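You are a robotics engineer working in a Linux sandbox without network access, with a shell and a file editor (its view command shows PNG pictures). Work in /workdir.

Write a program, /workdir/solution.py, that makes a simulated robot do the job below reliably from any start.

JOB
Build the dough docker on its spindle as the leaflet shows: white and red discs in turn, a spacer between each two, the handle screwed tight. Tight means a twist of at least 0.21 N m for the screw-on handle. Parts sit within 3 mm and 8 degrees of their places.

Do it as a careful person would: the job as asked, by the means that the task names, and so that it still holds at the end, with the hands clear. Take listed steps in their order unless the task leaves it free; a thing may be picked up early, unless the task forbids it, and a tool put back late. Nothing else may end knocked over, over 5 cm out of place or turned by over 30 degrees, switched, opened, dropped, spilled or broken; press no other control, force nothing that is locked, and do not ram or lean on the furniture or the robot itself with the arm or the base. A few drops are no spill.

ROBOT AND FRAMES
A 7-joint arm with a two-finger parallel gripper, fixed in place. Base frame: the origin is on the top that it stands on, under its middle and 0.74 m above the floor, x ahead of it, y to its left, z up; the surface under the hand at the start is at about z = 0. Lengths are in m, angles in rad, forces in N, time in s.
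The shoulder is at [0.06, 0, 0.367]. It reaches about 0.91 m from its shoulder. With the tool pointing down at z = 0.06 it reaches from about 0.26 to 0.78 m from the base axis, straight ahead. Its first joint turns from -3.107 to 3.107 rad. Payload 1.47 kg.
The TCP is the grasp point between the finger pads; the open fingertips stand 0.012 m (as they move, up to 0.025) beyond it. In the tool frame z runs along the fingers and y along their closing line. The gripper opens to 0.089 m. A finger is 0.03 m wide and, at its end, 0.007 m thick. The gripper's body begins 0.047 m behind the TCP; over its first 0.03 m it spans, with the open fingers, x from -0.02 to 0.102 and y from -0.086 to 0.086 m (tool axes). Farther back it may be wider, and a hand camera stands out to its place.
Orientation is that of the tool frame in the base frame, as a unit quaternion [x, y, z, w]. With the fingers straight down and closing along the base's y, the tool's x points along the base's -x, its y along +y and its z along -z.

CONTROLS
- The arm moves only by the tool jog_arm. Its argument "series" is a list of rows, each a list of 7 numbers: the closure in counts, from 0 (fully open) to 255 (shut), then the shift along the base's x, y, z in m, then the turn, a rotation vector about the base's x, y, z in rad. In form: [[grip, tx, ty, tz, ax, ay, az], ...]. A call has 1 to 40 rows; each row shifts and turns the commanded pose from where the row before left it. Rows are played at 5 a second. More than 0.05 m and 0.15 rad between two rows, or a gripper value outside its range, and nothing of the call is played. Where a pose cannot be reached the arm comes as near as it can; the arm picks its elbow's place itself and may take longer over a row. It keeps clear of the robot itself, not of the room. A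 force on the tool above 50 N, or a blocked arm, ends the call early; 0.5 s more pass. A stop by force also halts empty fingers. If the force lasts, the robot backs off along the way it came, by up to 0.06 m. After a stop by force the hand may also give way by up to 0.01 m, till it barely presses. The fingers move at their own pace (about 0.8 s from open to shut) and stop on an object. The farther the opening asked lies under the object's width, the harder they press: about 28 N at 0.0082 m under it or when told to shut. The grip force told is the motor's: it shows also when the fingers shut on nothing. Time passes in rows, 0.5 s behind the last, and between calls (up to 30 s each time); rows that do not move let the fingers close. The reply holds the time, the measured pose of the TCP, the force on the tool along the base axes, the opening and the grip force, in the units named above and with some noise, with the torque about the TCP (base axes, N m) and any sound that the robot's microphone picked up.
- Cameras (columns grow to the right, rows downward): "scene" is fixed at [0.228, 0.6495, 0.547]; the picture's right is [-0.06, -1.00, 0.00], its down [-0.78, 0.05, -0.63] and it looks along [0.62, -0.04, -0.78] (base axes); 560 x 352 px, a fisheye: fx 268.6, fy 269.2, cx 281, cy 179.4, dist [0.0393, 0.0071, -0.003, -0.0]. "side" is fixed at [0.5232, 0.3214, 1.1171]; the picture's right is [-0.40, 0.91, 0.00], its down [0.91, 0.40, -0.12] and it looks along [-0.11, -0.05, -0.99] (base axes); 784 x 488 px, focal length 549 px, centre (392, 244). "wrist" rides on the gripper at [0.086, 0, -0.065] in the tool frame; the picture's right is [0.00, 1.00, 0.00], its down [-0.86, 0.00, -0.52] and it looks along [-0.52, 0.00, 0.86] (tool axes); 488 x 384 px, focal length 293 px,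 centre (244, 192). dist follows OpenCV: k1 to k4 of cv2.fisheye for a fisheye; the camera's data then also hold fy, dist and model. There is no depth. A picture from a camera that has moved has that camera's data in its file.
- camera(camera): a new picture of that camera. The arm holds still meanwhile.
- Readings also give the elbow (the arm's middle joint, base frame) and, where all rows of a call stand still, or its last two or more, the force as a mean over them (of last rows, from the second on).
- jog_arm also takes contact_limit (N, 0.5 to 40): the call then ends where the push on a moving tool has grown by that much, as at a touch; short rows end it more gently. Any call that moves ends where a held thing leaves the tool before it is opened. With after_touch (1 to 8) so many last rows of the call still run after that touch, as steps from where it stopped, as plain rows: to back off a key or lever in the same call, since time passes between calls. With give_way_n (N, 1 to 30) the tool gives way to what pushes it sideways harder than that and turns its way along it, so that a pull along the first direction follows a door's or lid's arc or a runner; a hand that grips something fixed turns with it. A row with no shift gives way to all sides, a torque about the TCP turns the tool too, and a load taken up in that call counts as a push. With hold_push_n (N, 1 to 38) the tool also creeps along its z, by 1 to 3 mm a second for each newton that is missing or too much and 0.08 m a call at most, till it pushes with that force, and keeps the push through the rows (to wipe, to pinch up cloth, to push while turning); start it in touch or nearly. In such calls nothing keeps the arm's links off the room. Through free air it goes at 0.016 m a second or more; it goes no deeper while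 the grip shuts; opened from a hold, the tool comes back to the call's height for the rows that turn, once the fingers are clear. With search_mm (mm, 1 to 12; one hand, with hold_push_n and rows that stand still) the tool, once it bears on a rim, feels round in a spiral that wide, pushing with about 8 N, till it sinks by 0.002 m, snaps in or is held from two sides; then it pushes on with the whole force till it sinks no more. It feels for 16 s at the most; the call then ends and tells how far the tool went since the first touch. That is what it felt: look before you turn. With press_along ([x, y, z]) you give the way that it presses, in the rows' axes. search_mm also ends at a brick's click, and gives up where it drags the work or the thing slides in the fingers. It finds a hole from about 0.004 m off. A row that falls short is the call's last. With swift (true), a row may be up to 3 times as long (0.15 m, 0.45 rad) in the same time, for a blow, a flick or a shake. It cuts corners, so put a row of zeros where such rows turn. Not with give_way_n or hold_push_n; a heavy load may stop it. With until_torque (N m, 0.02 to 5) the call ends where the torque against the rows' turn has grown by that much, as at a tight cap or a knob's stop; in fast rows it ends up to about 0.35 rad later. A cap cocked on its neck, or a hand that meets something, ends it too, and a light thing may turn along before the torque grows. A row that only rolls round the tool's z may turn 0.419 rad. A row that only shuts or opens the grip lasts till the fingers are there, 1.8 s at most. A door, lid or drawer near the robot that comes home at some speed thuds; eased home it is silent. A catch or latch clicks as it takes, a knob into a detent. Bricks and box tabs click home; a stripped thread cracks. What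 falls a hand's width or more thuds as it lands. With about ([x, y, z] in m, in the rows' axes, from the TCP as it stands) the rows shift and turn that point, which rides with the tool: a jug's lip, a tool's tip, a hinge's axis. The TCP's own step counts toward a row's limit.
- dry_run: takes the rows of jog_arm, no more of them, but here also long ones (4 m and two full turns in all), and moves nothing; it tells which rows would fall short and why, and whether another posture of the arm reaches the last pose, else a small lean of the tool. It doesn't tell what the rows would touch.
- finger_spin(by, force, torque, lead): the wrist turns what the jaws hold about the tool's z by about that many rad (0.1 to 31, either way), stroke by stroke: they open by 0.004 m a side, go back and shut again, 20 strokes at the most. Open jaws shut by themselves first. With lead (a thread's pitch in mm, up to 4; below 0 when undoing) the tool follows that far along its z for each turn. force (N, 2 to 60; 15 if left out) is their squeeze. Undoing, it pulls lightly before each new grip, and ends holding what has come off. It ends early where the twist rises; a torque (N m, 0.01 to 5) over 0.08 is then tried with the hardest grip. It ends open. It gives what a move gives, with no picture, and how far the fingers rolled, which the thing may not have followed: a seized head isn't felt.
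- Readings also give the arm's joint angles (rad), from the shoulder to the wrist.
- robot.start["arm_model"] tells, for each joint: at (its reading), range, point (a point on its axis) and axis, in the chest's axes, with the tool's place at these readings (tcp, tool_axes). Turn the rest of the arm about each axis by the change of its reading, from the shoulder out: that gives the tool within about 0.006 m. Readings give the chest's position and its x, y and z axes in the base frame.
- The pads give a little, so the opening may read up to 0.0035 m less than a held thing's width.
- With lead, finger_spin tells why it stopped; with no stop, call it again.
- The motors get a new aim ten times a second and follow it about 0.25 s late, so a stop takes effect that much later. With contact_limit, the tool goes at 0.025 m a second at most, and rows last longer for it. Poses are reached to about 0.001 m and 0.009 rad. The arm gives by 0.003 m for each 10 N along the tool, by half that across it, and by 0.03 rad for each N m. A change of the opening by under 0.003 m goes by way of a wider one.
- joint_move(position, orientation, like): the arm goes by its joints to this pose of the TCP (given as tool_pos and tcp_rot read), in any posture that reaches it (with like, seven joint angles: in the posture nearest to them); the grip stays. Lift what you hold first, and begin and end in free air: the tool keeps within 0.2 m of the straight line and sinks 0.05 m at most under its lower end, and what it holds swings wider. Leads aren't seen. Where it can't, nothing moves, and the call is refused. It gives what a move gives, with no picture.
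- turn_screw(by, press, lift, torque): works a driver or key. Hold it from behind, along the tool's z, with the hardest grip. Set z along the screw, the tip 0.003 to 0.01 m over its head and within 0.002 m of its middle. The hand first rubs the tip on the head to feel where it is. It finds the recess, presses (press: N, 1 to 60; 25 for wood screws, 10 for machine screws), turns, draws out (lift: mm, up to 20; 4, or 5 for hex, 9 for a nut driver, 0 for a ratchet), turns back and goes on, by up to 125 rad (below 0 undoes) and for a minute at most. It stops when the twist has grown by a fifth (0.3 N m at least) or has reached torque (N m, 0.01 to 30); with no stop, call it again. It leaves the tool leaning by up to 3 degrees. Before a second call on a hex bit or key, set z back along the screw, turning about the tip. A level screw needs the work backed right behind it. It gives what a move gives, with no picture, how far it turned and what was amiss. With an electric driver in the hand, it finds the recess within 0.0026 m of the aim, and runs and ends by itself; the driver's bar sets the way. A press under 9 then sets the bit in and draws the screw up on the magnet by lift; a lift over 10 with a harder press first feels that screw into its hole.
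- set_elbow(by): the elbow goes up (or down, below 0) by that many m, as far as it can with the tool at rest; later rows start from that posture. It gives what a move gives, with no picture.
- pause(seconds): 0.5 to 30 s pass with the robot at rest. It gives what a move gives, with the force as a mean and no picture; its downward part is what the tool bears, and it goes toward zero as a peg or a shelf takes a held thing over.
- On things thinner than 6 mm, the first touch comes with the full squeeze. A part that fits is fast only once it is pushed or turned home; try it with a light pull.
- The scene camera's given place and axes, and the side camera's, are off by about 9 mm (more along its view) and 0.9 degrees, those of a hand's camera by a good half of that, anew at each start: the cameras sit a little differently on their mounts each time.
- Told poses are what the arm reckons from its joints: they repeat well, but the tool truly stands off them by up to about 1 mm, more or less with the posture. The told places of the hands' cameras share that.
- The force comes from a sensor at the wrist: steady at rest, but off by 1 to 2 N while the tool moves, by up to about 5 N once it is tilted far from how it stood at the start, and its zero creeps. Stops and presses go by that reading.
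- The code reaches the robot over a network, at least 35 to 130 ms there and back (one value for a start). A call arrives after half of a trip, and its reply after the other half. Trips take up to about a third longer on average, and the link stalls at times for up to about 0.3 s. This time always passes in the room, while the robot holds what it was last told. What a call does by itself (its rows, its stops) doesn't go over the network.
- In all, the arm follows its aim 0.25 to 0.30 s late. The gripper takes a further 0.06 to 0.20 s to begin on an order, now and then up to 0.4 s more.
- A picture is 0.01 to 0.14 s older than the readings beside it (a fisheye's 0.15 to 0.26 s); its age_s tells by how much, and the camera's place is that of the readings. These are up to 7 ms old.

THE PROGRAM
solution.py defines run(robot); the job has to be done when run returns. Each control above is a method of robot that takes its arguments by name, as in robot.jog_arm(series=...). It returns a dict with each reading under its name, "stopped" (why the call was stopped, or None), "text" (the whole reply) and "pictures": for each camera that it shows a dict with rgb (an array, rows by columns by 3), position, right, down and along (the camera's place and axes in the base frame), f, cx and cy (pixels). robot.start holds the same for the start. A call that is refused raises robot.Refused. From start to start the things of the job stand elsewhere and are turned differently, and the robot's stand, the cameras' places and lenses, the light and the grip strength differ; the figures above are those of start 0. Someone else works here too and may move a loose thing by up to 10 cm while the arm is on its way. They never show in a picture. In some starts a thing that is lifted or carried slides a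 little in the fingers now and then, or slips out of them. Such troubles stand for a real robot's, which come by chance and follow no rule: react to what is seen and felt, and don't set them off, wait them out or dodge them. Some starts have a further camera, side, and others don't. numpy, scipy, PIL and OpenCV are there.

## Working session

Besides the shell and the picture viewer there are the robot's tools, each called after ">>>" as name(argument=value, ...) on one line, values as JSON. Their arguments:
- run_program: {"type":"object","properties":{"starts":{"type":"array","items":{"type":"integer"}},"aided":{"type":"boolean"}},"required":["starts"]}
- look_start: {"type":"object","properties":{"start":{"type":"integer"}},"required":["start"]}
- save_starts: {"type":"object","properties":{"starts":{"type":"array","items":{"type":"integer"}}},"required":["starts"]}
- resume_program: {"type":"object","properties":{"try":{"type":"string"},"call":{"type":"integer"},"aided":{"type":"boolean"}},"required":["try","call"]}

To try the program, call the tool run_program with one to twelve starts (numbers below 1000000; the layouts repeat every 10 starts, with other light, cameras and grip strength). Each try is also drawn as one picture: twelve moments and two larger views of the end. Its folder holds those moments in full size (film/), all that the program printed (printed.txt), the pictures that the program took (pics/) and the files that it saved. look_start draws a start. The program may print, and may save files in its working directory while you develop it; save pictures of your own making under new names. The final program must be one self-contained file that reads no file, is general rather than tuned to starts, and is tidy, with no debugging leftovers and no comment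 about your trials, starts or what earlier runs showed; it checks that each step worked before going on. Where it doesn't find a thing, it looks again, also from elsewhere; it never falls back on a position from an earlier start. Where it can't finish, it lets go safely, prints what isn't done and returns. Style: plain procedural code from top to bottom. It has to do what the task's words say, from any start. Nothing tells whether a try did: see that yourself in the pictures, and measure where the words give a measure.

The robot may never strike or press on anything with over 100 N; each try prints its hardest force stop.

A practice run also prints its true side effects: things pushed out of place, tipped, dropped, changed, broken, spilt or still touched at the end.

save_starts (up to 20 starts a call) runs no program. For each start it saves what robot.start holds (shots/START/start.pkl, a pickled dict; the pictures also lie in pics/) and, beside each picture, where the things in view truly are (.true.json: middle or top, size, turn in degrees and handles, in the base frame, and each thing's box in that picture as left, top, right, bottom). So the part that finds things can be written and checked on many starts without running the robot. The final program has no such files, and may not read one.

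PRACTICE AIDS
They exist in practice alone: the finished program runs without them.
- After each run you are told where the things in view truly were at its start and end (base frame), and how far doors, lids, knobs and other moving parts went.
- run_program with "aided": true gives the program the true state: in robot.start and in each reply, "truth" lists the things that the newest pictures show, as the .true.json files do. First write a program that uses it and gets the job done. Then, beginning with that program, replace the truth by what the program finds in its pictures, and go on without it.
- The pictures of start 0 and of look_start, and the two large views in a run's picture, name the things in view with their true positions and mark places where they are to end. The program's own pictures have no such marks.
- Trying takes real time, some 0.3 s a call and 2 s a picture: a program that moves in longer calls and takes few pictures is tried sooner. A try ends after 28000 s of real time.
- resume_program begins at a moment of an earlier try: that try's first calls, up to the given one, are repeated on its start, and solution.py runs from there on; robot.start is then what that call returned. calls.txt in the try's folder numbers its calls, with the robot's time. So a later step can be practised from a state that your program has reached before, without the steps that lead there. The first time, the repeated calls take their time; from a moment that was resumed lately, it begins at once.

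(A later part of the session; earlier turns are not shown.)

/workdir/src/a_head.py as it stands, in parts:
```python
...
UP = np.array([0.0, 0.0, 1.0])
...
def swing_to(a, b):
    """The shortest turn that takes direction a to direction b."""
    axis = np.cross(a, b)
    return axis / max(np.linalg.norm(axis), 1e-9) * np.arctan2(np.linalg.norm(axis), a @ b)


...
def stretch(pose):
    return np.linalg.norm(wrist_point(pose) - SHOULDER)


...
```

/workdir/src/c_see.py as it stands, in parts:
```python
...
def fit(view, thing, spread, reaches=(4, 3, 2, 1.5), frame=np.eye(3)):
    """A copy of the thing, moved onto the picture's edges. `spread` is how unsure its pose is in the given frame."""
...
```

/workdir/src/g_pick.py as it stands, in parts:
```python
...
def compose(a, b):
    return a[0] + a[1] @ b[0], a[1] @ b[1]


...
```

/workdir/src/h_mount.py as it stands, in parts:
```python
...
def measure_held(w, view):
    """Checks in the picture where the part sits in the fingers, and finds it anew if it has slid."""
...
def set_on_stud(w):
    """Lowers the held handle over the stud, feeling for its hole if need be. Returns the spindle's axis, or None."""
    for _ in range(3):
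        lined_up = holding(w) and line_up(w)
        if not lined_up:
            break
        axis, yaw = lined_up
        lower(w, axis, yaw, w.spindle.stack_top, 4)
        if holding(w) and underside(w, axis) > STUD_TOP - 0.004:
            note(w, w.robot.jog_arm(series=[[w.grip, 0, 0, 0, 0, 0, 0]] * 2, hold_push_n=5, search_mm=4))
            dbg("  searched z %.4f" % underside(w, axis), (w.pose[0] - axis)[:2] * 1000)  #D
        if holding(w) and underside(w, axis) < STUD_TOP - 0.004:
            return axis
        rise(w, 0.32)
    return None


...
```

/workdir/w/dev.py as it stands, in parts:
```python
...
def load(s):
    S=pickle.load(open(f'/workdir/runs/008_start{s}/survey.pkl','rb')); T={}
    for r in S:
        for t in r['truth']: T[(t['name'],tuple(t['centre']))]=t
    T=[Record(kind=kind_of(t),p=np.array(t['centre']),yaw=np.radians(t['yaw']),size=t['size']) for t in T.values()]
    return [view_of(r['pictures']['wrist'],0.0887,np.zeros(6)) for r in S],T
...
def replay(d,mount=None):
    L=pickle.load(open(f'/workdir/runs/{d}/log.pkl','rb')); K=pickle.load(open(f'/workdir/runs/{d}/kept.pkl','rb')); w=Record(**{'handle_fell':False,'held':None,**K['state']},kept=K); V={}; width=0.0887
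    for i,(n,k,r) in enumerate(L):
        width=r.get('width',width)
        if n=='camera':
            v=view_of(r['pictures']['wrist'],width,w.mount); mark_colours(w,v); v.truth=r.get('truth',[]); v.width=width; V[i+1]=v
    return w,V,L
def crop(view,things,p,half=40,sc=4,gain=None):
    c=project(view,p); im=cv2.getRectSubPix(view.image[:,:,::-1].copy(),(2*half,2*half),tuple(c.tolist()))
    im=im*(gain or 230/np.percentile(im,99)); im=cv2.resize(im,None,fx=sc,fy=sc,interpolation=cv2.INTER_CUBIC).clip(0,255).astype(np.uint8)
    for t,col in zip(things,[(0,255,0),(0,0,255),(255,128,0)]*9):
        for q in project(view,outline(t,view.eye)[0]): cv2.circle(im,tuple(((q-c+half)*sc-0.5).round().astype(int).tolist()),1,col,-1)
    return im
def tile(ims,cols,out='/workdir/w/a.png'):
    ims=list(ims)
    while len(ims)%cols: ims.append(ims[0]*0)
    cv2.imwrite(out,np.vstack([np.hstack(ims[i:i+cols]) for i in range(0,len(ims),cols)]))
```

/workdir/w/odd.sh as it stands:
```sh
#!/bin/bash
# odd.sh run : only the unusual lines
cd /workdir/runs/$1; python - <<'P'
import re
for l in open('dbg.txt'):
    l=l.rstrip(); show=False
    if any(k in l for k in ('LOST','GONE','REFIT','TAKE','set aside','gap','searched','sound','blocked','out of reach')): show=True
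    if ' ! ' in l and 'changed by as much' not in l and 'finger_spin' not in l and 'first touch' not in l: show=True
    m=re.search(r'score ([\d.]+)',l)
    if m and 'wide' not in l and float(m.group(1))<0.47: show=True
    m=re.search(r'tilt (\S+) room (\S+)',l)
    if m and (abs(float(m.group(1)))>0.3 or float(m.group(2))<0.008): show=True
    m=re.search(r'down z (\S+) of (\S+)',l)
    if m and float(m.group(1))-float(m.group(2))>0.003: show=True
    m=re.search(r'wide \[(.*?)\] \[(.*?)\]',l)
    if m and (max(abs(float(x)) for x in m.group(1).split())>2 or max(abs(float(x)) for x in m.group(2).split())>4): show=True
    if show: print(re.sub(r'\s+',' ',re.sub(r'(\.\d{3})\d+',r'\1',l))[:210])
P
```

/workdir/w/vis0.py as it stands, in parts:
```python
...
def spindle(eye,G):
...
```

```bash
cd /workdir && for s in 13 17 18 26 20 25; do echo "== $s"; w/odd.sh 015_start$s | cut -c1-170; done
```

```text
== 13
[175] down z 0.206 of 0.200 off [ 0.24 -0.622] [0.2, 0.3, 0.2] 0.032
[178] down z 0.206 of 0.200 off [0.080 0.143] [0.2, 0.7, 1.0] 0.032
[212] down z 0.227 of 0.210 off [ 0.160 -0.187] [0.0, 0.1, 0.4] 0.025
[214] searched z 0.218 [ 3.947 -4.926]
[225] gap 0.000
== 17
[51] down z 0.206 of 0.200 off [0.652 0.384] [0.1, 0.0, 1.0] 0.031
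[54] down z 0.207 of 0.200 off [ 0.137 -0.736] [-0.2, 0.4, 1.1] 0.031
[134] held [-0.883 -0.392 -0.059] [0. 0.1 0.1] score 0.27 share 0.96
[146] ! jog_arm [0.263, -0.060, 0.033] 0.047 [0.5, -0.3, 0.2] ['out of reach, approached as far as the arm can: row 2 (row 2: joint 1, 3 at its end (1 is at the shoulder)
[147] ! jog_arm [0.265, -0.060, 0.062] 0.047 [0.5, -0.6, 0.2] ["out of reach, approached as far as the arm can: row 1 (row 1: the arm would meet the robot's body; short b
[152] ! jog_arm [0.266, -0.061, 0.082] 0.047 [0.6, -0.1, 0.4] ['stops so far: 1', "stopped in row 1: the arm was blocked (arm near the robot's body); the commanded pose i
[162] ! jog_arm [0.264, -0.060, 0.063] 0.031 [0.5, -0.3, 0.1] ["out of reach, approached as far as the arm can: row 4 (row 4: the arm would meet the robot's body; short b
[163] ! jog_arm [0.265, -0.061, 0.063] 0.031 [0.2, 0.0, 0.3] ['stops so far: 2', "stopped in row 1: the arm was blocked (arm near the robot's body); the commanded pose is
[165] spindle [0. 0. 0.] [0. 0. 0.] score 0.00 share 0.00
[168] ! jog_arm [0.265, -0.061, 0.065] 0.031 [0.6, -0.7, 0.2] ['stops so far: 3', "stopped in row 1: the arm was blocked (arm near the robot's body); the commanded pose i
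[181] pick white [ 0.676 -0.465 0.006 ] twist 0.13 tilt 0.36 room 0.040 cost 0.66
[187] set aside at [ 0.576 -0.379 0.025 ]
[188] ! jog_arm [0.575, -0.379, 0.086] 0.0 [0.4, 1.6, 1.0] ['stops so far: 3', 'stopped in row 4: the held thing left the tool; the commanded pose is now the measured one
[189] LOST white [ 0.576 -0.379 0.086]
[246] set aside at [ 0.371 -0.074 0.058]
[260] held [ 0.362 -0.015 0.009] [-0. 0.1 -0.2] score 0.40 share 0.49
[262] down z 0.218 of 0.210 off [ 0.304 -0.154] [0.4, -0.5, 1.3] 0.025
[273] gap 0.000
== 18
[31] REFIT 0.05
[31] GONE
[123] down z 0.206 of 0.200 off [ 0.219 -0.302] [-0.2, 0.3, 0.5] 0.031
[126] down z 0.206 of 0.200 off [0.219 0.197] [0.0, 0.3, 0.3] 0.031
[222] held [-0.418 0.061 -0.027] [0. 0. 0.1] score 0.41 share 0.51
[222] wide [-0.011 0.399 -2.306] [-0. -0. 0.] score 0.54 share 0.50
[224] down z 0.229 of 0.210 off [ 0.389 -0.442] [-0.2, 0.2, 0.7] 0.026
[226] searched z 0.229 [1.436 0.952]
[231] down z 0.229 of 0.210 off [0.045 0.411] [0.0, 0.1, 0.4] 0.026
[233] searched z 0.229 [0.991 0.829]
[238] down z 0.229 of 0.210 off [-0.023 0.028] [-0.1, 0.3, 0.7] 0.026
[240] searched z 0.221 [ 4.748 -1.621]
[251] gap -4.406e-05
== 26
[47] down z 0.205 of 0.200 off [ 0.838 -0.314] [-0.3, 0.1, 0.1] 0.031
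[50] down z 0.206 of 0.200 off [-0.507 0.411 ] [-0.6, 0.2, -0.2] 0.031
[85] down z 0.206 of 0.200 off [ 0.073 -0.340] [-0.3, 0.1, 0.1] 0.031
[88] down z 0.205 of 0.200 off [0.250 0.445] [-0.5, 0.4, 0.0] 0.031
[155] down z 0.206 of 0.200 off [ 0.281 -0.25 ] [0.2, 0.0, -0.2] 0.031
[158] down z 0.205 of 0.200 off [-0.016 0.198] [-0.4, -0.3, -0.2] 0.031
[176] REFIT 0.07
[176] GONE
[193] pick spacer [0.195 0.050 0.005 ] twist -0.80 tilt -0.36 room 0.030 cost 0.39
[199] ! jog_arm [0.195, 0.049, 0.040] 0.031 [0.4, -0.3, -0.3] ['stops so far: 1', "stopped in row 3: the arm was blocked (arm near the robot's body); the commanded pose i
[210] pick red [ 0.779 -0.269 0.006 ] twist 0.34 tilt 0.36 room 0.009 cost 0.80
[216] set aside at [ 0.672 -0.186 0.024]
[248] down z 0.218 of 0.210 off [0.351 0.098] [-0.4, 0.3, 0.5] 0.025
[259] gap 0.000
== 20
[151] pick spacer [0.165 0.123 0.005 ] twist -0.80 tilt -0.36 room 0.012 cost 0.42
[215] ! jog_arm [0.337, 0.362, 0.350] 0.047 [0.0, -1.2, 2.2] ["out of reach, approached as far as the arm can: row 4 (row 4: the arm would meet the robot's body; short by
[249] ! jog_arm [0.348, 0.363, 0.35] 0.047 [-0.2, -1.3, 1.9] ["out of reach, approached as far as the arm can: row 3 (row 3: the arm would meet the robot's body; short by
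[267] pick red [0.7 0.420 0.006 ] twist 0.05 tilt 0.36 room 0.020 cost 0.66
[273] set aside at [0.587 0.364 0.024]
[301] set aside at [ 0.350 -0.135 0.058]
[317] down z 0.218 of 0.210 off [0.395 0.150] [-0.5, 0.7, 0.4] 0.025
[328] gap 0.000
== 25
[149] pick white [0.162 0.176 0.006 ] twist -1.14 tilt -0.20 room 0.007 cost 0.45
[181] pick red [0.164 0.083 0.006 ] twist -0.41 tilt -0.45 room 0.008 cost 0.94
[187] set aside at [0.329 0.171 0.025]
[209] pick handle [0.286 0.757 0.038] twist 0.34 tilt 0.45 room 0.036 cost 0.76
[211] REFIT 0.42
[211] GONE
[214] pick handle [0.285 0.758 0.038] twist 0.29 tilt 0.45 room 0.036 cost 0.76
[216] REFIT 0.44
[216] GONE
[219] pick handle [0.284 0.758 0.038] twist 0.30 tilt 0.45 room 0.036 cost 0.76
[221] REFIT 0.43
[221] GONE
[224] pick handle [0.284 0.758 0.038] twist 0.29 tilt 0.45 room 0.036 cost 0.76
[226] REFIT 0.41
[226] GONE
[229] pick handle [0.284 0.758 0.038] twist 0.30 tilt 0.45 room 0.037 cost 0.76
[231] REFIT 0.47
[235] set aside at [0.239 0.614 0.058]
[249] held [0.399 0.172 0.012] [-0. 0.1 0.1] score 0.40 share 0.42
[251] down z 0.218 of 0.210 off [-0.222 0.196] [-1.0, 0.0, 0.7] 0.025
[262] gap 0.000
```

```bash
cd /workdir && cat > w/t17.py <<'E'
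import pickle,sys,numpy as np
np.set_printoptions(precision=2,suppress=True,linewidth=200)
L=pickle.load(open(f'/workdir/runs/{sys.argv[1]}/log.pkl','rb'))
a,b,st=map(int,sys.argv[2:5])
last=-99
for i,(n,k,r) in enumerate(L):
    if a<=i+1<=b and 'joint angles' in r and i-last>=st:
        last=i; print(i+1,n[:4],len(k.get('series',[])),np.array(r['tool_pos']),np.array(r['joint angles']),np.array(r['elbow']))
E
python w/t17.py 015_start17 1 135 12; python w/t17.py 015_start17 136 172 1; sed -n '/^\[13[89]\]/,/^\[172\]/p' runs/015_start17/dbg.txt | cut -c1-420 | head -30; python - <<'E'
import pickle
s=pickle.load(open('/workdir/shots/17/start.pkl','rb')); print([j['range'] for j in s['arm_model']['joints']] if 'joints' in s['arm_model'] else s['arm_model'])
E
```

```text
1 join 0 [ 0.46 -0.12  0.42] [-0.31 -0.43  0.01  2.29  0.    0.99 -0.  ] [-0.01  0.02  0.65]
14 jog_ 7 [ 0.53 -0.17  0.35] [-0.54 -0.23  0.2   2.44  0.1   0.39 -0.07] [0.05 0.02 0.66]
27 jog_ 2 [ 0.46 -0.49  0.1 ] [-1.17  0.9   0.38  1.45 -0.38  0.87  0.31] [ 0.18 -0.23  0.51]
41 jog_ 15 [ 0.36 -0.07  0.11] [-0.89  0.    0.66  2.83 -0.01  0.32  0.01] [ 0.11 -0.01  0.66]
53 jog_ 2 [ 0.35 -0.26  0.24] [-1.2  -0.17  0.48  2.48  0.12  0.8  -0.19] [0.08 0.01 0.66]
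65 jog_ 2 [ 0.58 -0.37  0.1 ] [-0.89  0.92  0.37  1.4  -0.39  0.9   0.2 ] [ 0.24 -0.19  0.51]
79 jog_ 22 [ 0.3  -0.13  0.11] [-1.21 -0.11  0.78  2.93  0.26  0.3  -0.19] [0.1  0.01 0.66]
91 jog_ 3 [ 0.35 -0.26  0.18] [-1.57 -0.03  0.86  2.52  0.03  0.63  0.17] [ 0.1  -0.03  0.66]
103 jog_ 2 [ 0.35 -0.26  0.26] [-1.67 -0.3   0.93  2.43  0.31  0.91 -0.43] [0.11 0.05 0.66]
115 jog_ 3 [ 0.48 -0.11  0.03] [-2.52 -0.82  2.35  2.23  1.17  0.6   0.5 ] [0.28 0.11 0.54]
127 jog_ 8 [ 0.41 -0.38  0.11] [-1.54  0.68  0.74  2.   -0.69  0.73  0.51] [ 0.1  -0.21  0.57]
136 jog_ 2 [ 0.35 -0.25  0.23] [-2.33  0.78  1.76  2.38 -0.87  1.18 -1.86] [-0.04 -0.18  0.58]
137 jog_ 12 [ 0.35 -0.25  0.22] [-2.31  0.77  1.72  2.39 -0.89  1.16 -1.85] [-0.03 -0.18  0.58]
138 jog_ 2 [ 0.35 -0.25  0.19] [-2.24  0.77  1.59  2.41 -0.96  1.07 -1.82] [-0.02 -0.19  0.58]
139 jog_ 3 [ 0.35 -0.25  0.19] [-2.24  0.77  1.59  2.41 -0.96  1.07 -1.82] [-0.02 -0.19  0.58]
140 jog_ 3 [ 0.35 -0.25  0.28] [-2.38  0.79  1.9   2.32 -0.79  1.3  -1.9 ] [-0.05 -0.17  0.59]
143 jog_ 20 [ 0.27 -0.06  0.11] [-2.84  0.28  2.4   3.03 -0.46  0.47  0.3 ] [ 0.03 -0.05  0.66]
145 jog_ 2 [ 0.27 -0.06  0.1 ] [-2.8   0.22  2.37  3.03 -0.43  0.4   0.28] [ 0.05 -0.04  0.66]
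146 jog_ 3 [ 0.26 -0.06  0.03] [-3.08 -0.3   3.08  2.91  1.08  0.05 -0.79] [0.2  0.01 0.63]
147 jog_ 3 [ 0.27 -0.06  0.06] [-2.65 -0.1   2.53  3.01  0.51  0.16 -0.34] [0.14 0.01 0.65]
149 jog_ 3 [ 0.27 -0.06  0.11] [-2.89  0.27  2.47  3.03 -0.4   0.47  0.25] [ 0.03 -0.04  0.66]
151 jog_ 2 [ 0.27 -0.06  0.1 ] [-2.87  0.21  2.45  3.04 -0.39  0.4   0.25] [ 0.05 -0.04  0.66]
152 jog_ 3 [ 0.27 -0.06  0.08] [-2.77  0.07  2.41  3.04 -0.22  0.26  0.14] [ 0.09 -0.03  0.66]
153 jog_ 2 [ 0.27 -0.06  0.11] [-2.82  0.29  2.38  3.02 -0.46  0.48  0.29] [ 0.03 -0.05  0.66]
157 jog_ 4 [ 0.27 -0.06  0.11] [-2.85  0.29  2.38  3.03 -0.43  0.46  0.51] [ 0.03 -0.05  0.66]
159 jog_ 2 [ 0.27 -0.06  0.1 ] [-2.91  0.21  2.48  3.04 -0.31  0.39  0.44] [ 0.05 -0.04  0.66]
160 jog_ 3 [ 0.26 -0.06  0.03] [-3.08 -0.34  3.08  2.87  1.28  0.08 -0.73] [0.21 0.01 0.63]
161 jog_ 3 [ 0.26 -0.06  0.03] [-3.08 -0.34  3.08  2.87  1.28  0.07 -0.73] [0.21 0.01 0.63]
162 jog_ 7 [ 0.26 -0.06  0.06] [-2.66 -0.1   2.53  3.01  0.6   0.17 -0.18] [0.14 0.01 0.65]
163 jog_ 12 [ 0.27 -0.06  0.06] [-2.66 -0.1   2.54  3.01  0.6   0.17 -0.18] [0.14 0.01 0.65]
164 paus 0 [ 0.27 -0.06  0.06] [-2.66 -0.1   2.54  3.01  0.6   0.17 -0.18] [0.14 0.01 0.65]
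166 jog_ 2 [ 0.27 -0.06  0.06] [-2.66 -0.1   2.54  3.01  0.6   0.17 -0.18] [0.14 0.01 0.65]
168 jog_ 10 [ 0.27 -0.06  0.07] [-2.71 -0.08  2.55  3.02  0.5   0.17 -0.11] [0.13 0.   0.66]
170 jog_ 11 [ 0.34 -0.28  0.37] [-2.81  1.11  2.26  2.6  -1.16  1.09  0.83] [-0.16 -0.12  0.53]
172 jog_ 7 [ 0.35 -0.25  0.28] [-2.36  0.8   1.85  2.27 -0.72  1.34  0.82] [-0.05 -0.18  0.58]
[138]   down z 0.1633 of 0.1629 off [0.1112 0.2145] [0.7, -0.6, 0.1] 0.0563
[141]   stack [-0.3083 -0.5869 -1.6933] score 0.82 share 1.00
[142] pick spacer [ 0.2636 -0.0601  0.005 ] twist 0.00 tilt -0.10 room 0.026 cost 0.10
[146]    ! jog_arm [0.2631, -0.0607, 0.0334] 0.0473 [0.5, -0.3, 0.2] ['out of reach, approached as far as the arm can: row 2 (row 2: joint 1, 3 at its end (1 is at the shoulder); sh']
[146]   at grip: off [ 1.1756 -1.0359  5.7735] [0.5, -0.3, 0.2]
[147]    ! jog_arm [0.2653, -0.0604, 0.0627] 0.0476 [0.5, -0.6, 0.2] ["out of reach, approached as far as the arm can: row 1 (row 1: the arm would meet the robot's body; short by 0."]
[148] pick spacer [ 0.2633 -0.06    0.005 ] twist -0.00 tilt -0.10 room 0.026 cost 0.10
[152]    ! jog_arm [0.2665, -0.0611, 0.0825] 0.0473 [0.6, -0.1, 0.4] ['stops so far: 1', "stopped in row 1: the arm was blocked (arm near the robot's body); the commanded pose is now the measured one"]
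[152]   at grip: off [ 4.9552 -1.4429 54.889 ] [0.6, -0.1, 0.4]
[156] pick spacer [ 0.2629 -0.06    0.005 ] twist -0.26 tilt -0.10 room 0.027 cost 0.11
[160]   at grip: off [ 0.1173 -0.9273  0.6498] [0.5, -0.3, 0.5]
[161]   closed 0.0318 [0.4, -0.4, 0.7]
[162]    ! jog_arm [0.2649, -0.0609, 0.0637] 0.0318 [0.5, -0.3, 0.1] ["out of reach, approached as far as the arm can: row 4 (row 4: the arm would meet the robot's body; short by 0.", 'stops so far: 1']
[162]   route [[0.31, -0.12, 0.1], [0.31, -0.12, 0.28]] room 0.027
[163]    ! jog_arm [0.265, -0.061, 0.0636] 0.0318 [0.2, 0.0, 0.3] ['stops so far: 2', "stopped in row 1: the arm was blocked (arm near the robot's body); the commanded pose is now the measured one"]
[165]   held [ 0.0531 -0.1198  0.0141] [-0. -0.  0.] score 0.65 share 0.85
[165]   wide [-0.7601 -0.1579  0.8715] [-0.  -0.5  0. ] score 0.76 share 0.86
[165]   spindle [0. 0. 0.] [0. 0. 0.] score 0.00 share 0.00
[168]    ! jog_arm [0.2656, -0.0619, 0.065] 0.0318 [0.6, -0.7, 0.2] ['stops so far: 3', "stopped in row 1: the arm was blocked (arm near the robot's body); the commanded pose is now the measured one"]
[171]   route [] room 0.027
[173]   held [-0.1126 -0.015   0.008 ] [-0.  0.  0.] score 0.65 share 0.85
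[173]   wide [-0.9543 -0.0028  0.887 ] [-0.  -0.5  0. ] score 0.76 share 0.86
[173]   spindle [ 1.2673 -0.3785 -0.0053] [ 0.14  0.04 -0.1 ] score 0.63 share 0.91
[175]   down z 0.2113 of 0.2112 off [-0.2424  0.6164] [0.5, -0.1, 0.3] 0.0318
[176]   down z 0.2009 of 0.2002 off [0.3576 0.0164] [0.4, -0.5, 0.2] 0.0318
[177]   down z 0.1678 of 0.1675 off [0.0576 0.4164] [0.4, -0.4, 0.3] 0.0318
[180]   stack [ 0.5021  0.535  -1.1853] score 0.77 share 1.00
[181] pick white [ 0.6766 -0.4654  0.006 ] twist 0.13 tilt 0.36 room 0.040 cost 0.66
[185]   at grip: off [-0.551  -0.0414  0.2259] [0.1, 1.5, 1.2]
[186]   closed 0.0581 [0.2, 1.5, 1.4]
{'at': [-1.79158, -0.80913, 1.09118, 2.08148, 0.69778, 1.52472, 2.23559], 'range': [[-3.05433, 3.05433], [-2.02458, 2.05949], [-3.05433, 3.05433], [-0.05236, 3.15905], [-3.05433, 3.05433], [-1.65806, 3.10669], [-3.05433, 3.05433]], 'point': [[0.06, 0.0, 0.0], [0.06, 0.0, 0.0], [0.1064, 0.2069, 0.2022], [0.1482, 0.1804, 0.2198], [0.4004, -0.0601, 0.2633], [0.4004, -0.0601, 0.2633], [0.4473, -0.1199, 0.1663]], 'axis': [[0.0, 0.0, 1.0], [0.9757, -0.219, 0.0], [0.1585, 0.7062, 0.6901], [0.5843, 0.4963, -0.6421], [0.6169, -0.7857, -0.0459], [0.7865, 0.6175, -0.0003], [-0.0002, -0.0002, -1.0]], 'slides': [False, False, False, False, False, False, False], 'tcp': [0.4473, -0.1199, 0.0165], 'tool_axes': [[-1.0, -0.0008, 0.0002], [-0.0008, 1.0, -0.0002], [-0.0002, -0.0002, -1.0]]}
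```

```bash
cd /workdir && python w/t17.py 015_start26 193 203 1; python w/t17.py 015_start20 205 218 1; sed -n '/^\[19[0-9]\]/,/^\[25[0-9]\]/p' runs/015_start20/dbg.txt | cut -c1-200 | head -24; for s in 13 18 26 20 25; do python - <<E
import pickle,numpy as np
L=pickle.load(open('/workdir/runs/015_start$s/log.pkl','rb')); J=np.array([r['joint angles'] for n,k,r in L if 'joint angles' in r]); print($s,J[::12,2].round(1), J[:,3].max())
E
done
```

```text
194 jog_ 17 [0.22 0.04 0.11] [-0.62 -0.3   0.81  3.01  0.61  0.76  0.03] [0.04 0.06 0.66]
196 jog_ 2 [0.22 0.04 0.1 ] [-0.52 -0.23  0.71  3.03  0.57  0.68  0.07] [0.05 0.04 0.66]
197 jog_ 3 [0.19 0.05 0.03] [-0.41  0.3   0.52  3.06  0.29  0.14  0.26] [ 0.19 -0.03  0.63]
198 jog_ 3 [0.19 0.05 0.03] [-0.41  0.3   0.52  3.06  0.29  0.14  0.26] [ 0.19 -0.03  0.63]
199 jog_ 7 [0.2  0.05 0.04] [-0.5   0.22  0.62  3.07  0.3   0.2   0.26] [ 0.17 -0.02  0.64]
200 paus 0 [0.2  0.05 0.04] [-0.5   0.22  0.62  3.07  0.3   0.2   0.26] [ 0.17 -0.02  0.64]
201 jog_ 28 [ 0.43 -0.13  0.28] [-1.07 -0.43  0.61  2.58  0.73  0.81  1.82] [0.05 0.09 0.65]
203 jog_ 2 [ 0.43 -0.13  0.27] [-1.07 -0.39  0.62  2.61  0.75  0.74  1.8 ] [0.05 0.08 0.65]
213 jog_ 7 [0.46 0.36 0.35] [ 2.46  0.43 -1.79  2.24  0.81  0.57 -0.57] [0.01 0.11 0.64]
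215 jog_ 6 [0.34 0.36 0.35] [ 3.    0.69 -2.16  2.49  0.99  0.7  -0.71] [-0.1   0.07  0.61]
13 [ 0.   0.2 -0.   0.1  0.   0.1 -0.2 -0.5 -0.3 -0.7 -0.9 -1.9 -2.1 -2.
 -2. ] 3.005
18 [ 0.1  0.1  0.1  0.4  0.5  0.6  0.6  0.9  0.7  0.7  0.4  0.9  0.2 -0.
  0.3  1.2] 3.037
26 [-0.  -0.   0.  -0.1 -0.   0.1  0.1 -0.2  0.3 -0.1  0.7  0.5  0.7  0.6
  0.4  0.3  0.7] 3.07
20 [ 0.  -0.1  0.1 -0.4 -3.  -0.8 -0.8 -0.8 -0.9 -0.7 -1.8 -1.6 -0.8 -2.3
 -0.6  0.2] 2.936
25 [ 0.1 -0.   0.1  0.3  0.4 -0.5 -0.  -0.1  0.1  0.2  0.3  0.2  0.   0.
  0.8  0.6] 3.042
```

```bash
cd /workdir && sed -n '/^\[1[78][0-9]\]/,$p' runs/015_start20/dbg.txt | cut -c1-220 | head -26; python - <<E
import pickle,numpy as np
np.set_printoptions(precision=2,suppress=True,linewidth=200)
L=pickle.load(open('/workdir/runs/015_start20/log.pkl','rb'))
print([(i+1,n[:3]) for i,(n,k,r) in enumerate(L) if 195<i<270 and n!='dry_run'], sum(n=='dry_run' for n,k,r in L))
for i,(n,k,r) in enumerate(L):
    if n=='dry_run' and 'fall short' in r['text']: print(i+1,r['text'][:330]); 
E
```

```text
[171]   at grip: off [-0.3827 -0.1646 -0.0517] [0.1, 0.4, 0.2]
[172]   closed 0.0562 [-0.1, 0.4, 0.3]
[173]   route [[0.47, 0.31, 0.11], [0.47, 0.31, 0.28]] room 0.028
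[175]   held [0.2795 0.0013 0.0244] [-0.   0.   0.1] score 0.64 share 0.97
[175]   wide [-0.226   0.0409  0.6196] [-0.9 -0.  -0.2] score 0.65 share 0.97
[175]   spindle [-0.0555  0.2647  0.0089] [-0.15 -0.1  -0.  ] score 0.65 share 1.00
[177]   down z 0.2113 of 0.2112 off [-0.0349  0.1178] [-0.1, 0.2, -0.1] 0.0562
[178]   down z 0.2008 of 0.2002 off [0.5651 0.3178] [0.1, 0.5, 0.1] 0.0562
[179]   down z 0.1779 of 0.1775 off [-0.5349  0.0178] [0.1, 0.4, 0.1] 0.0562
[182]   stack [-0.3646 -0.0275 -0.9828] score 0.82 share 1.00
[215]    ! jog_arm [0.3375, 0.3621, 0.3505] 0.0475 [0.0, -1.2, 2.2] ["out of reach, approached as far as the arm can: row 4 (row 4: the arm would meet the robot's body; short by 0."]
[249]    ! jog_arm [0.3483, 0.3631, 0.35] 0.0475 [-0.2, -1.3, 1.9] ["out of reach, approached as far as the arm can: row 3 (row 3: the arm would meet the robot's body; short by 0."]
[251] pick spacer [0.2138 0.1816 0.005 ] twist -0.00 tilt -0.10 room 0.021 cost 0.10
[255]   at grip: off [0.526  0.6184 0.3107] [0.1, 1.2, -0.6]
[256]   closed 0.0312 [0.2, 1.1, -0.4]
[257]   route [[0.28, 0.21, 0.11], [0.28, 0.21, 0.28]] room 0.027
[259]   held [0.3332 0.0706 0.0352] [-0.   0.1  0. ] score 0.83 share 0.83
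[259]   wide [-0.2394  0.0625  0.7366] [-0.  0.  0.] score 0.90 share 0.83
[259]   spindle [-0.2506  0.5637  0.0017] [-0.14 -0.23 -0.2 ] score 0.69 share 0.84
[261]   down z 0.2116 of 0.2112 off [0.2086 0.1237] [0.1, 1.2, -0.6] 0.0312
[262]   down z 0.2004 of 0.2002 off [0.3086 0.1237] [0.0, 1.3, -0.6] 0.0312
[263]   down z 0.1899 of 0.1895 off [-0.1914 -0.5763] [0.1, 1.2, -0.7] 0.0312
[266]   stack [-0.6114 -0.2376 -0.5625] score 0.73 share 1.00
[267] pick red [0.7    0.4209 0.006 ] twist 0.05 tilt 0.36 room 0.020 cost 0.66
[271]   at grip: off [ 0.0931 -0.3729 -0.6078] [-0.5, -0.7, 1.3]
[272]   closed 0.0581 [-0.6, -0.6, 1.3]
[(213, 'jog'), (214, 'cam'), (215, 'jog'), (216, 'cam'), (247, 'jog'), (248, 'cam'), (249, 'jog'), (250, 'cam'), (252, 'jog'), (253, 'cam'), (254, 'jog'), (255, 'jog'), (256, 'jog'), (257, 'jog'), (258, 'jog'), (259, 'cam'), (260, 'jog'), (261, 'jog'), (262, 'jog'), (263, 'jog'), (264, 'jog'), (265, 'jog'), (266, 'cam'), (268, 'jog'), (269, 'cam'), (270, 'jog')] 93
100 would fall short: row 4, 5, 6, 7 (row 4: the arm would meet the robot's body; short by 0.022 m and 0.017 rad; another posture of the arm reaches the last pose)
101 would fall short: row 5, 6, 7, 8 (row 5: the arm would meet the robot's body; short by 0.034 m and 0.087 rad; another posture of the arm reaches the last pose)
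102 would fall short: row 6, 7, 8, 9 (row 6: the arm would meet the robot's body; short by 0.029 m and 0.122 rad; another posture of the arm reaches the last pose)
135 would fall short: row 7, 8, 9, 10, 11 (row 7: the arm would meet the robot's body; short by 0.02 m and 0.122 rad; another posture of the arm reaches the last pose)
136 would fall short: row 9, 10, 11, 12, 13 (row 9: the arm would meet the robot's body; short by 0.016 m and 0.122 rad; another posture of the arm reaches the last pose)
137 would fall short: row 10, 11, 12, 13, 14, 15 (row 10: the arm would meet the robot's body; short by 0.004 m and 0.035 rad; another posture of the arm reaches the last pose)
138 would fall short: row 12, 13, 14, 15, 16 (row 12: the arm would meet the robot's body; short by 0.005 m and 0.052 rad; another posture of the arm reaches the last pose)
139 would fall short: row 14, 15, 16, 17, 18, 19 (row 14: the arm would meet the robot's body; short by 0.008 m and 0.087 rad; another posture of the arm reaches the last pose)
140 would fall short: row 14, 15, 16, 17, 18, 19, 20, 21, 22, 23, 24 (row 14: the arm would meet the robot's body; short by 0.01 m and 0.14 rad; another posture of the arm reaches the last pose)
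141 would fall short: row 12, 13, 14, 15, 16, 17, 18, 19, 20, 21, 22, 23, 24 (row 12: the arm would meet the robot's body; short by 0.004 m and 0.052 rad; another posture of the arm reaches the last pose)
142 would fall short: row 16, 17, 18, 19, 20, 21, 22, 23 (row 16: the arm would meet the robot's body; short by 0.012 m and 0.175 rad; another posture of the arm reaches the last pose)
143 would fall short: row 5, 6, 7, 8, 9, 10 (row 5: the arm would meet the robot's body; short by 0.017 m and 0.07 rad; another posture of the arm reaches the last pose)
144 would fall short: row 14, 15, 16, 17, 18, 19, 20, 21, 22, 23, 24, 25, 26 (row 14: the arm would meet the robot's body; short by 0.008 m and 0.122 rad; another posture of the arm reaches the last pose)
145 would fall short: row 4, 5, 6, 7, 8, 9, 10 (row 4: the arm would meet the robot's body; short by 0.037 m and 0.07 rad; another posture of the arm reaches the last pose)
146 would fall short: row 4, 5, 6, 7, 8, 10 (row 4: the arm would meet the robot's body; short by 0.033 m and 0.087 rad; no clear posture reaches the last pose from here; it does with the tool turned by [0.052, 0.262, -0.017] rad about the base axes)
147 would fall short: row 4, 5, 6, 7, 8, 9, 10 (row 4: the arm would meet the robot's body; short by 0.034 m and 0.017 rad; no clear posture reaches the last pose from here; it does with the tool turned by [-0.087, 0.244, -0.017] rad about the base axes)
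148 would fall short: row 15, 16, 17, 18, 19, 20, 21, 22, 23, 24, 25, 26, 27, 28 (row 15: the arm would meet the robot's body; short by 0.008 m and 0.14 rad; no clear posture reaches the last pose from here; it does with the tool turned by [-0.244, 0.105, -0.017] rad about the base axes)
149 would fall short: row 4, 5, 6, 7, 8, 9, 10 (row 4: the arm would meet the robot's body; short by 0.033 m and 0.035 rad; no clear posture reaches the last pose from here; it does with the tool turned by [-0.017, 0.262, -0.017] rad about the base axes)
150 would fall short: row 17, 18, 19, 20, 21, 22, 23, 24, 25, 26, 27, 28, 29, 30 (row 17: the arm would meet the robot's body; short by 0.004 m and 0.07 rad; no clear posture reaches the last pose from here; it does with the tool turned by [-0.192, 0.175, -0.017] rad about the base axes)
183 would fall short: row 4, 5, 6, 7, 8 (row 4: the arm would meet the robot's body; short by 0.009 m and 0.017 rad; another posture of the arm reaches the last pose)
184 would fall short: row 5, 6, 7, 8 (row 5: the arm would meet the robot's body; short by 0.034 m and 0.105 rad; another posture of the arm reaches the last pose)
185 would fall short: row 6, 7, 8, 9, 10 (row 6: the arm would meet the robot's body; short by 0.009 m and 0.035 rad; another posture of the arm reaches the last pose)
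186 would fall short: row 8, 9, 10, 11 (row 8: the arm would meet the robot's body; short by 0.019 m and 0.105 rad; another posture of the arm reaches the last pose)
187 would fall short: row 9, 10, 11, 12, 13 (row 9: the arm would meet the robot's body; short by 0.016 m and 0.122 rad; another posture of the arm reaches the last pose)
188 would fall short: row 10, 11, 12, 13, 14, 15 (row 10: the arm would meet the robot's body; short by 0.007 m and 0.07 rad; another posture of the arm reaches the last pose)
189 would fall short: row 9, 10, 11, 12, 13, 14, 15, 16, 17, 18, 19 (row 9: the arm would meet the robot's body; short by 0.011 m and 0.105 rad; another posture of the arm reaches the last pose)
190 would fall short: row 12, 13, 14, 15, 16, 17, 18 (row 12: the arm would meet the robot's body; short by 0.015 m and 0.157 rad; another posture of the arm reaches the last pose)
191 would fall short: row 4, 5, 6, 7, 8, 9, 10 (row 4: the arm would meet the robot's body; short by 0.01 m and 0.017 rad; another posture of the arm reaches the last pose)
192 would fall short: row 10, 11, 12, 13, 14, 15, 16, 17, 18, 19, 20, 21 (row 10: the arm would meet the robot's body; short by 0.005 m and 0.052 rad; another posture of the arm reaches the last pose)
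193 would fall short: row 7, 8, 9, 10, 11, 12, 13, 14, 15 (row 7: the arm would meet the robot's body; short by 0.016 m and 0.105 rad; another posture of the arm reaches the last pose)
194 would fall short: row 4, 5, 6, 7, 8, 9, 10 (row 4: the arm would meet the robot's body; short by 0.036 m and 0.087 rad; no clear posture reaches the last pose from here; it does with the tool turned by [0.052, 0.262, -0.035] rad about the base axes)
195 would fall short: row 5, 6, 7, 8, 9, 10, 11, 12, 13 (row 5: the arm would meet the robot's body; short by 0.01 m and 0.052 rad; no clear posture reaches the last pose from here; it does with the tool turned by [-0.087, 0.244, -0.035] rad about the base axes)
196 would fall short: row 12, 13, 14, 15, 16, 17, 18, 19, 20, 21, 22, 23 (row 12: the arm would meet the robot's body; short by 0.005 m and 0.07 rad; no clear posture reaches the last pose from here; it does with the tool turned by [-0.244, 0.105, -0.017] rad about the base axes)
197 would fall short: row 5, 6, 7, 8, 9, 10, 11 (row 5: the arm would meet the robot's body; short by 0.029 m and 0.105 rad; no clear posture reaches the last pose from here; it does with the tool turned by [-0.017, 0.262, -0.035] rad about the base axes)
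198 would fall short: row 13, 14, 15, 16, 17, 18, 19, 20, 21, 22, 23, 24, 25 (row 13: the arm would meet the robot's body; short by 0.009 m and 0.122 rad; no clear posture reaches the last pose from here; it does with the tool turned by [-0.192, 0.175, -0.017] rad about the base axes)
199 would fall short: row 8, 9, 10, 11, 12, 13, 14, 15, 16, 17 (row 8: the arm would meet the robot's body; short by 0.014 m and 0.105 rad; another posture of the arm reaches the last pose)
200 would fall short: row 4, 5, 6, 7, 8, 9, 10 (row 4: the arm would meet the robot's body; short by 0.024 m and 0.035 rad; another posture of the arm reaches the last pose)
201 would fall short: row 4, 5, 6, 7, 8, 9, 10 (row 4: the arm would meet the robot's body; short by 0.024 m and 0.052 rad; another posture of the arm reaches the last pose)
202 would fall short: row 5, 6, 7, 8, 9, 10, 11 (row 5: the arm would meet the robot's body; short by 0.03 m and 0.122 rad; another posture of the arm reaches the last pose)
203 would fall short: row 6, 7, 8, 9, 10, 11, 12, 13 (row 6: the arm would meet the robot's body; short by 0.02 m and 0.105 rad; another posture of the arm reaches the last pose)
204 would fall short: row 7, 8, 9, 10, 11, 12, 13, 14, 15 (row 7: the arm would meet the robot's body; short by 0.007 m and 0.052 rad; another posture of the arm reaches the last pose)
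205 would fall short: row 6, 7, 8, 9, 10, 11, 12, 13, 14 (row 6: the arm would meet the robot's body; short by 0.008 m and 0.052 rad; another posture of the arm reaches the last pose)
206 would fall short: row 9, 10, 11, 12, 13, 14, 15, 16, 17 (row 9: the arm would meet the robot's body; short by 0.015 m and 0.122 rad; another posture of the arm reaches the last pose)
207 would fall short: row 10, 11, 12, 13, 14, 15, 16, 17, 18, 19 (row 10: the arm would meet the robot's body; short by 0.013 m and 0.122 rad; another posture of the arm reaches the last pose)
208 would fall short: row 11, 12, 13, 14, 15, 16, 17, 18, 19, 20, 21 (row 11: the arm would meet the robot's body; short by 0.004 m and 0.052 rad; another posture of the arm reaches the last pose)
209 would fall short: row 4, 5, 6, 7, 8, 9, 10 (row 4: the arm would meet the robot's body; short by 0.024 m and 0.017 rad; no clear posture reaches the last pose from here; it does with the tool turned by [0.105, 0.244, 0.0] rad about the base axes)
210 would fall short: row 5, 6, 7, 8, 9, 10, 11, 12 (row 5: the arm would meet the robot's body; short by 0.009 m and 0.035 rad; no clear posture reaches the last pose from here; it does with the tool turned by [-0.087, 0.244, 0.0] rad about the base axes)
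211 would fall short: row 11, 12, 13, 14, 15, 16, 17, 18, 19, 20, 21, 22 (row 11: the arm would meet the robot's body; short by 0.005 m and 0.07 rad; no clear posture reaches the last pose from here; it does with the tool turned by [-0.244, 0.105, 0.0] rad about the base axes)
212 would fall short: row 4, 5, 6, 7, 8, 9, 10 (row 4: the arm would meet the robot's body; short by 0.024 m and 0.052 rad; no clear posture reaches the last pose from here; it does with the tool turned by [0.052, 0.262, 0.0] rad about the base axes)
217 would fall short: row 2, 3, 4, 5, 6, 7, 8, 9, 10 (row 2: the arm would meet the robot's body; short by 0.02 m and 0.035 rad; another posture of the arm reaches the last pose)
218 would fall short: row 2, 3, 4, 5, 6, 7, 8, 9, 10 (row 2: the arm would meet the robot's body; short by 0.012 m and 0.035 rad; another posture of the arm reaches the last pose)
219 would fall short: row 3, 4, 5, 6, 7, 8, 9, 10, 11 (row 3: the arm would meet the robot's body; short by 0.032 m and 0.087 rad; another posture of the arm reaches the last pose)
220 would fall short: row 3, 4, 5, 6, 7, 8, 9, 10, 11, 12, 13 (row 3: the arm would meet the robot's body; short by 0.008 m and 0.035 rad; another posture of the arm reaches the last pose)
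221 would fall short: row 4, 5, 6, 7, 8, 9, 10, 11, 12, 13, 14, 15 (row 4: the arm would meet the robot's body; short by 0.02 m and 0.087 rad; another posture of the arm reaches the last pose)
222 would fall short: row 4, 5, 6, 7, 8, 9, 10, 11, 12, 13, 14, 15, 16 (row 4: the arm would meet the robot's body; short by 0.022 m and 0.105 rad; another posture of the arm reaches the last pose)
223 would fall short: row 2, 3, 4, 5, 6, 7, 8, 9, 10, 11, 12, 13, 14, 15, 16, 17, 18 (row 2: the arm would meet the robot's body; short by 0.018 m and 0.105 rad; another posture of the arm reaches the last pose)
224 would fall short: row 4, 5, 6, 7, 8, 9, 10, 11, 12, 13, 14, 15, 16, 17, 18 (row 4: the arm would meet the robot's body; short by 0.019 m and 0.105 rad; another posture of the arm reaches the last pose)
225 would fall short: row 2, 3, 4, 5, 6, 7, 8, 9, 10 (row 2: the arm would meet the robot's body; short by 0.028 m and 0.07 rad; another posture of the arm reaches the last pose)
226 would fall short: row 2, 3, 4, 5, 6, 7, 8, 9, 10, 11, 12, 13, 14, 15, 16, 17, 18, 19, 20 (row 2: the arm would meet the robot's body; short by 0.004 m and 0.035 rad; another posture of the arm reaches the last pose)
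227 would fall short: row 2, 3, 4, 5, 6, 7, 8, 9, 10, 11, 12, 13, 14, 15, 16 (row 2: the arm would meet the robot's body; short by 0.013 m and 0.07 rad; another posture of the arm reaches the last pose)
228 would fall short: row 2, 3, 4, 5, 6, 7, 8, 9, 10 (row 2: the arm would meet the robot's body; short by 0.034 m and 0.087 rad; another posture of the arm reaches the last pose)
229 would fall short: row 2, 3, 4, 5, 6, 7, 8, 9, 10, 11, 12, 13, 14 (row 2: the arm would meet the robot's body; short by 0.018 m and 0.07 rad; another posture of the arm reaches the last pose)
230 would fall short: row 3, 4, 5, 6, 7, 8, 9, 10, 11, 12, 13, 14, 15, 16, 17, 18, 19, 20, 21, 22 (row 3: the arm would meet the robot's body; short by 0.012 m and 0.087 rad; another posture of the arm reaches the last pose)
231 would fall short: row 2, 3, 4, 5, 6, 7, 8, 9, 10, 11, 12 (row 2: the arm would meet the robot's body; short by 0.027 m and 0.087 rad; another posture of the arm reaches the last pose)
232 would fall short: row 3, 4, 5, 6, 7, 8, 9, 10, 11, 12, 13, 14, 15, 16, 17, 18, 19, 20, 21, 22, 23, 24 (row 3: the arm would meet the robot's body; short by 0.005 m and 0.035 rad; another posture of the arm reaches the last pose)
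233 would fall short: row 2, 3, 4, 5, 6, 7, 8, 9, 10, 11, 12, 13, 14, 15, 16, 17 (row 2: the arm would meet the robot's body; short by 0.013 m and 0.07 rad; another posture of the arm reaches the last pose)
234 would fall short: row 2, 3, 4, 5, 6, 7, 8, 9, 10 (row 2: the arm would meet the robot's body; short by 0.04 m and 0.07 rad; another posture of the arm reaches the last pose)
235 would fall short: row 2, 3, 4, 5, 6, 7, 8, 9, 10 (row 2: the arm would meet the robot's body; short by 0.04 m and 0.087 rad; another posture of the arm reaches the last pose)
236 would fall short: row 2, 3, 4, 5, 6, 7, 8, 9, 10 (row 2: the arm would meet the robot's body; short by 0.04 m and 0.105 rad; another posture of the arm reaches the last pose)
237 would fall short: row 2, 3, 4, 5, 6, 7, 8, 9, 10, 11, 12 (row 2: the arm would meet the robot's body; short by 0.025 m and 0.087 rad; another posture of the arm reaches the last pose)
238 would fall short: row 2, 3, 4, 5, 6, 7, 8, 9, 10, 11, 12, 13, 14 (row 2: the arm would meet the robot's body; short by 0.015 m and 0.052 rad; another posture of the arm reaches the last pose)
239 would fall short: row 2, 3, 4, 5, 6, 7, 8, 9, 10, 11, 12, 13, 14, 15 (row 2: the arm would meet the robot's body; short by 0.012 m and 0.052 rad; another posture of the arm reaches the last pose)
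240 would fall short: row 2, 3, 4, 5, 6, 7, 8, 9, 10, 11, 12, 13, 14, 15, 16 (row 2: the arm would meet the robot's body; short by 0.008 m and 0.035 rad; another posture of the arm reaches the last pose)
241 would fall short: row 3, 4, 5, 6, 7, 8, 9, 10, 11, 12, 13, 14, 15, 16, 17, 18 (row 3: the arm would meet the robot's body; short by 0.021 m and 0.122 rad; another posture of the arm reaches the last pose)
242 would fall short: row 3, 4, 5, 6, 7, 8, 9, 10, 11, 12, 13, 14, 15, 16, 17, 18, 19, 20 (row 3: the arm would meet the robot's body; short by 0.016 m and 0.105 rad; another posture of the arm reaches the last pose)
243 would fall short: row 1, 2, 3, 4, 5, 6, 7, 8, 9, 10 (row 1: the arm would meet the robot's body; short by 0.008 m and 0.017 rad; another posture of the arm reaches the last pose)
244 would fall short: row 2, 3, 4, 5, 6, 7, 8, 9, 10, 11, 12, 13 (row 2: the arm would meet the robot's body; short by 0.02 m and 0.07 rad; another posture of the arm reaches the last pose)
245 would fall short: row 3, 4, 5, 6, 7, 8, 9, 10, 11, 12, 13, 14, 15, 16, 17, 18, 19, 20, 21, 22 (row 3: the arm would meet the robot's body; short by 0.011 m and 0.087 rad; another posture of the arm reaches the last pose)
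246 would fall short: row 2, 3, 4, 5, 6, 7, 8, 9, 10 (row 2: the arm would meet the robot's body; short by 0.04 m and 0.105 rad; another posture of the arm reaches the last pose)
```

```bash
cd /workdir && cat > w/t18.py <<'E'
exec(open('/workdir/w/dev.py').read())
R=[]
for s in (13,17,18,26,20,25):
    L=pickle.load(open(f'/workdir/runs/015_start{s}/log.pkl','rb'))
    for i,(n,k,r) in enumerate(L):
        if 'joint angles' in r and r['joint angles'][3]>2.95:
            pose=(np.array(r['tool_pos']),Rotation.from_quat(r['tcp_rot']).as_matrix()); R.append((s,i+1,stretch(pose),r['joint angles'][3],r['joint angles'][2],r['joint angles'][5],bool(r['stopped'])))
R.sort(key=lambda r:-r[3])
for r in R[:40:2]: print('%d %d %.3f j4 %.2f j3 %.2f j6 %.2f %s'%r)
E
python w/t18.py
```

```text
26 199 0.166 j4 3.07 j3 0.62 j6 0.20 True
26 198 0.170 j4 3.06 j3 0.52 j6 0.14 False
17 152 0.167 j4 3.04 j3 2.41 j6 0.26 True
25 155 0.166 j4 3.04 j3 0.09 j6 0.46 False
25 150 0.167 j4 3.04 j3 0.16 j6 0.47 False
18 153 0.167 j4 3.04 j3 0.73 j6 0.52 False
26 145 0.170 j4 3.04 j3 0.31 j6 0.43 False
17 157 0.168 j4 3.03 j3 2.38 j6 0.46 False
18 151 0.168 j4 3.03 j3 0.71 j6 0.59 False
26 150 0.170 j4 3.03 j3 0.52 j6 0.45 False
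17 149 0.170 j4 3.03 j3 2.47 j6 0.47 False
18 49 0.173 j4 3.02 j3 0.38 j6 0.30 False
17 168 0.170 j4 3.02 j3 2.55 j6 0.17 True
26 194 0.172 j4 3.01 j3 0.81 j6 0.76 False
17 163 0.170 j4 3.01 j3 2.54 j6 0.17 True
17 166 0.170 j4 3.01 j3 2.54 j6 0.17 False
26 113 0.177 j4 3.01 j3 0.29 j6 0.30 False
13 135 0.171 j4 3.00 j3 -1.03 j6 0.44 False
26 118 0.178 j4 3.00 j3 0.54 j6 0.30 False
13 133 0.172 j4 3.00 j3 -0.99 j6 0.51 False
```

```bash
cd /workdir && for x in 13:20[5-9]:21[0-5] 18:21[6-9]:24[01] ; do IFS=: read s a b <<< $x; echo == $s; sed -n "/^\[$a\]/,/^\[$b\]/p" runs/015_start$s/dbg.txt | grep -v "changed by as much\|route" | cut -c1-180; done;  grep -h "searched" -B1 runs/015_start13/dbg.txt | cut -c1-200
```

```text
== 13
[206]   at grip: off [-0.0575 -0.5286 -0.2042] [0.2, 0.3, 0.2]
[207]   closed 0.0259 [0.5, 0.2, 0.5]
[210]   held [-0.2174  0.1161 -0.0105] [ 0.  -0.   0.1] score 0.56 share 0.51
== 18
[218]   at grip: off [-0.113  -0.0149 -0.2338] [0.1, 0.0, 0.2]
[219]   closed 0.026 [0.0, 0.2, 0.6]
[222]   held [-0.4189  0.0619 -0.0273] [0.  0.  0.1] score 0.41 share 0.51
[222]   wide [-0.011   0.399  -2.3061] [-0. -0.  0.] score 0.54 share 0.50
[222]   spindle [ 0.3563 -0.2834 -0.0162] [-0.11  0.12 -0.04] score 0.66 share 1.00
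[224]   down z 0.2296 of 0.2105 off [ 0.389 -0.442] [-0.2, 0.2, 0.7] 0.026
[226]   searched z 0.2295 [1.4369 0.9529]
[229]   held [-0.0047  0.0207  0.002 ] [ 0. -0. -0.] score 0.55 share 0.50
[229]   wide [-0.02    0.0199  0.0197] [ 0. -0. -0.] score 0.56 share 0.50
[229]   spindle [ 1.0135 -1.4152 -0.0199] [0.28 0.33 0.04] score 0.60 share 1.00
[231]   down z 0.2297 of 0.2105 off [0.0451 0.4115] [0.0, 0.1, 0.4] 0.026
[233]   searched z 0.2296 [0.991 0.829]
[236]   held [-0.0222  0.0315 -0.0016] [ 0.  0. -0.] score 0.52 share 0.50
[236]   wide [ 0.0118 -0.0037 -0.0545] [ 0. -0. -0.] score 0.52 share 0.50
[236]   spindle [ 0.5677  0.024  -0.0189] [-0.13  0.24 -0.05] score 0.67 share 1.00
[238]   down z 0.2296 of 0.2105 off [-0.0233  0.0287] [-0.1, 0.3, 0.7] 0.026
[240]    ! jog_arm [0.4349, -0.1318, 0.2792] 0.026 [-0.1, 0.4, 0.4] ['the tool went since the first touch: [0.004, -0.0019, -0.0087]', 'stopped in row 2: it sank and bears again, o
[214]    ! jog_arm [0.2155, -0.4018, 0.279] 0.0259 [0.3, 0.9, 0.6] ['the tool went since the first touch: [0.0031, -0.0035, -0.0086]', 'stopped in row 2: it sank and bears again, or is held from two s
[214]   searched z 0.2186 [ 3.9475 -4.9263]
```

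```bash
cd /workdir && cat > w/t19.py <<'E'
exec(open('/workdir/w/dev.py').read())
LOG=[]; keep=lambda *a:None; ims=[]
for d,i in (('015_start13',210),('015_start18',236),('015_start26',246),('015_start20',315)):
    w,V,L=replay(d); v=V[i]; w.held=w.kept['held_%d'%i]; w.held.firm=True; w.spindle.stack_top=0.2105
    measure_held(w,v); h=Record(kind='handle',pose=compose(v.tool,w.held.pose)); sp=fit(v,w.spindle,[0.003,0.003,0.0001,0.005,0.005,0.03])
    print(d,'held',w.held.pose[0]*1000,np.degrees(swing_to(-UP,w.held.pose[1][:,2])),[ (t['name'][:6],t['centre'],t.get('tilt')) for t in v.truth if 'handle' in t['name'] or 'spindle' in t['name']], h.pose[0], sp.pose[0]+0.12*sp.pose[1][:,2])
    ims.append(crop(v,[h,sp],h.pose[0]-0.035*UP,90,2))
    for n,k,r in L:
        if k.get('search_mm'): print('   ',r['stopped'][:150])
tile(ims,4)
E
python w/t19.py | cut -c1-330
```

```text
  held [-0.2174  0.1161 -0.0105] [ 0.  -0.   0.1] score 0.56 share 0.51
  wide [ 0.0921  0.2971 -0.8783] [0.  0.1 0.2] score 0.56 share 0.49
015_start13 held [-0.722   0.1161 21.7853] [-0.0299  0.0076  0.    ] [('screw-', [0.211, -0.395, 0.293], 0), ('docker', [0.212, -0.396, 0.12], 0)] [ 0.2112 -0.3969  0.2936] [ 0.211  -0.3975  0.12  ]
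    stopped in row 2: it sank and bears again, or is held from two sides; the commanded pose is now the measured one
  held [-0.0222  0.0315 -0.0016] [ 0.  0. -0.] score 0.52 share 0.50
  wide [ 0.0118 -0.0037 -0.0545] [ 0. -0. -0.] score 0.52 share 0.50
015_start18 held [-0.0735  0.4512 19.4605] [-0.0029 -0.0066  0.    ] [('screw-', [0.427, -0.13, 0.289], 1), ('docker', [0.43, -0.13, 0.12], 0)] [ 0.4287 -0.1301  0.292 ] [ 0.4298 -0.1301  0.1199]Traceback (most recent call last):
  File "/workdir/w/t19.py", line 9, in <module>
    if k.get('search_mm'): print('   ',r['stopped'][:150])
                                       ~~~~~~~~~~~~^^^^^^
TypeError: 'NoneType' object is not subscriptable
```

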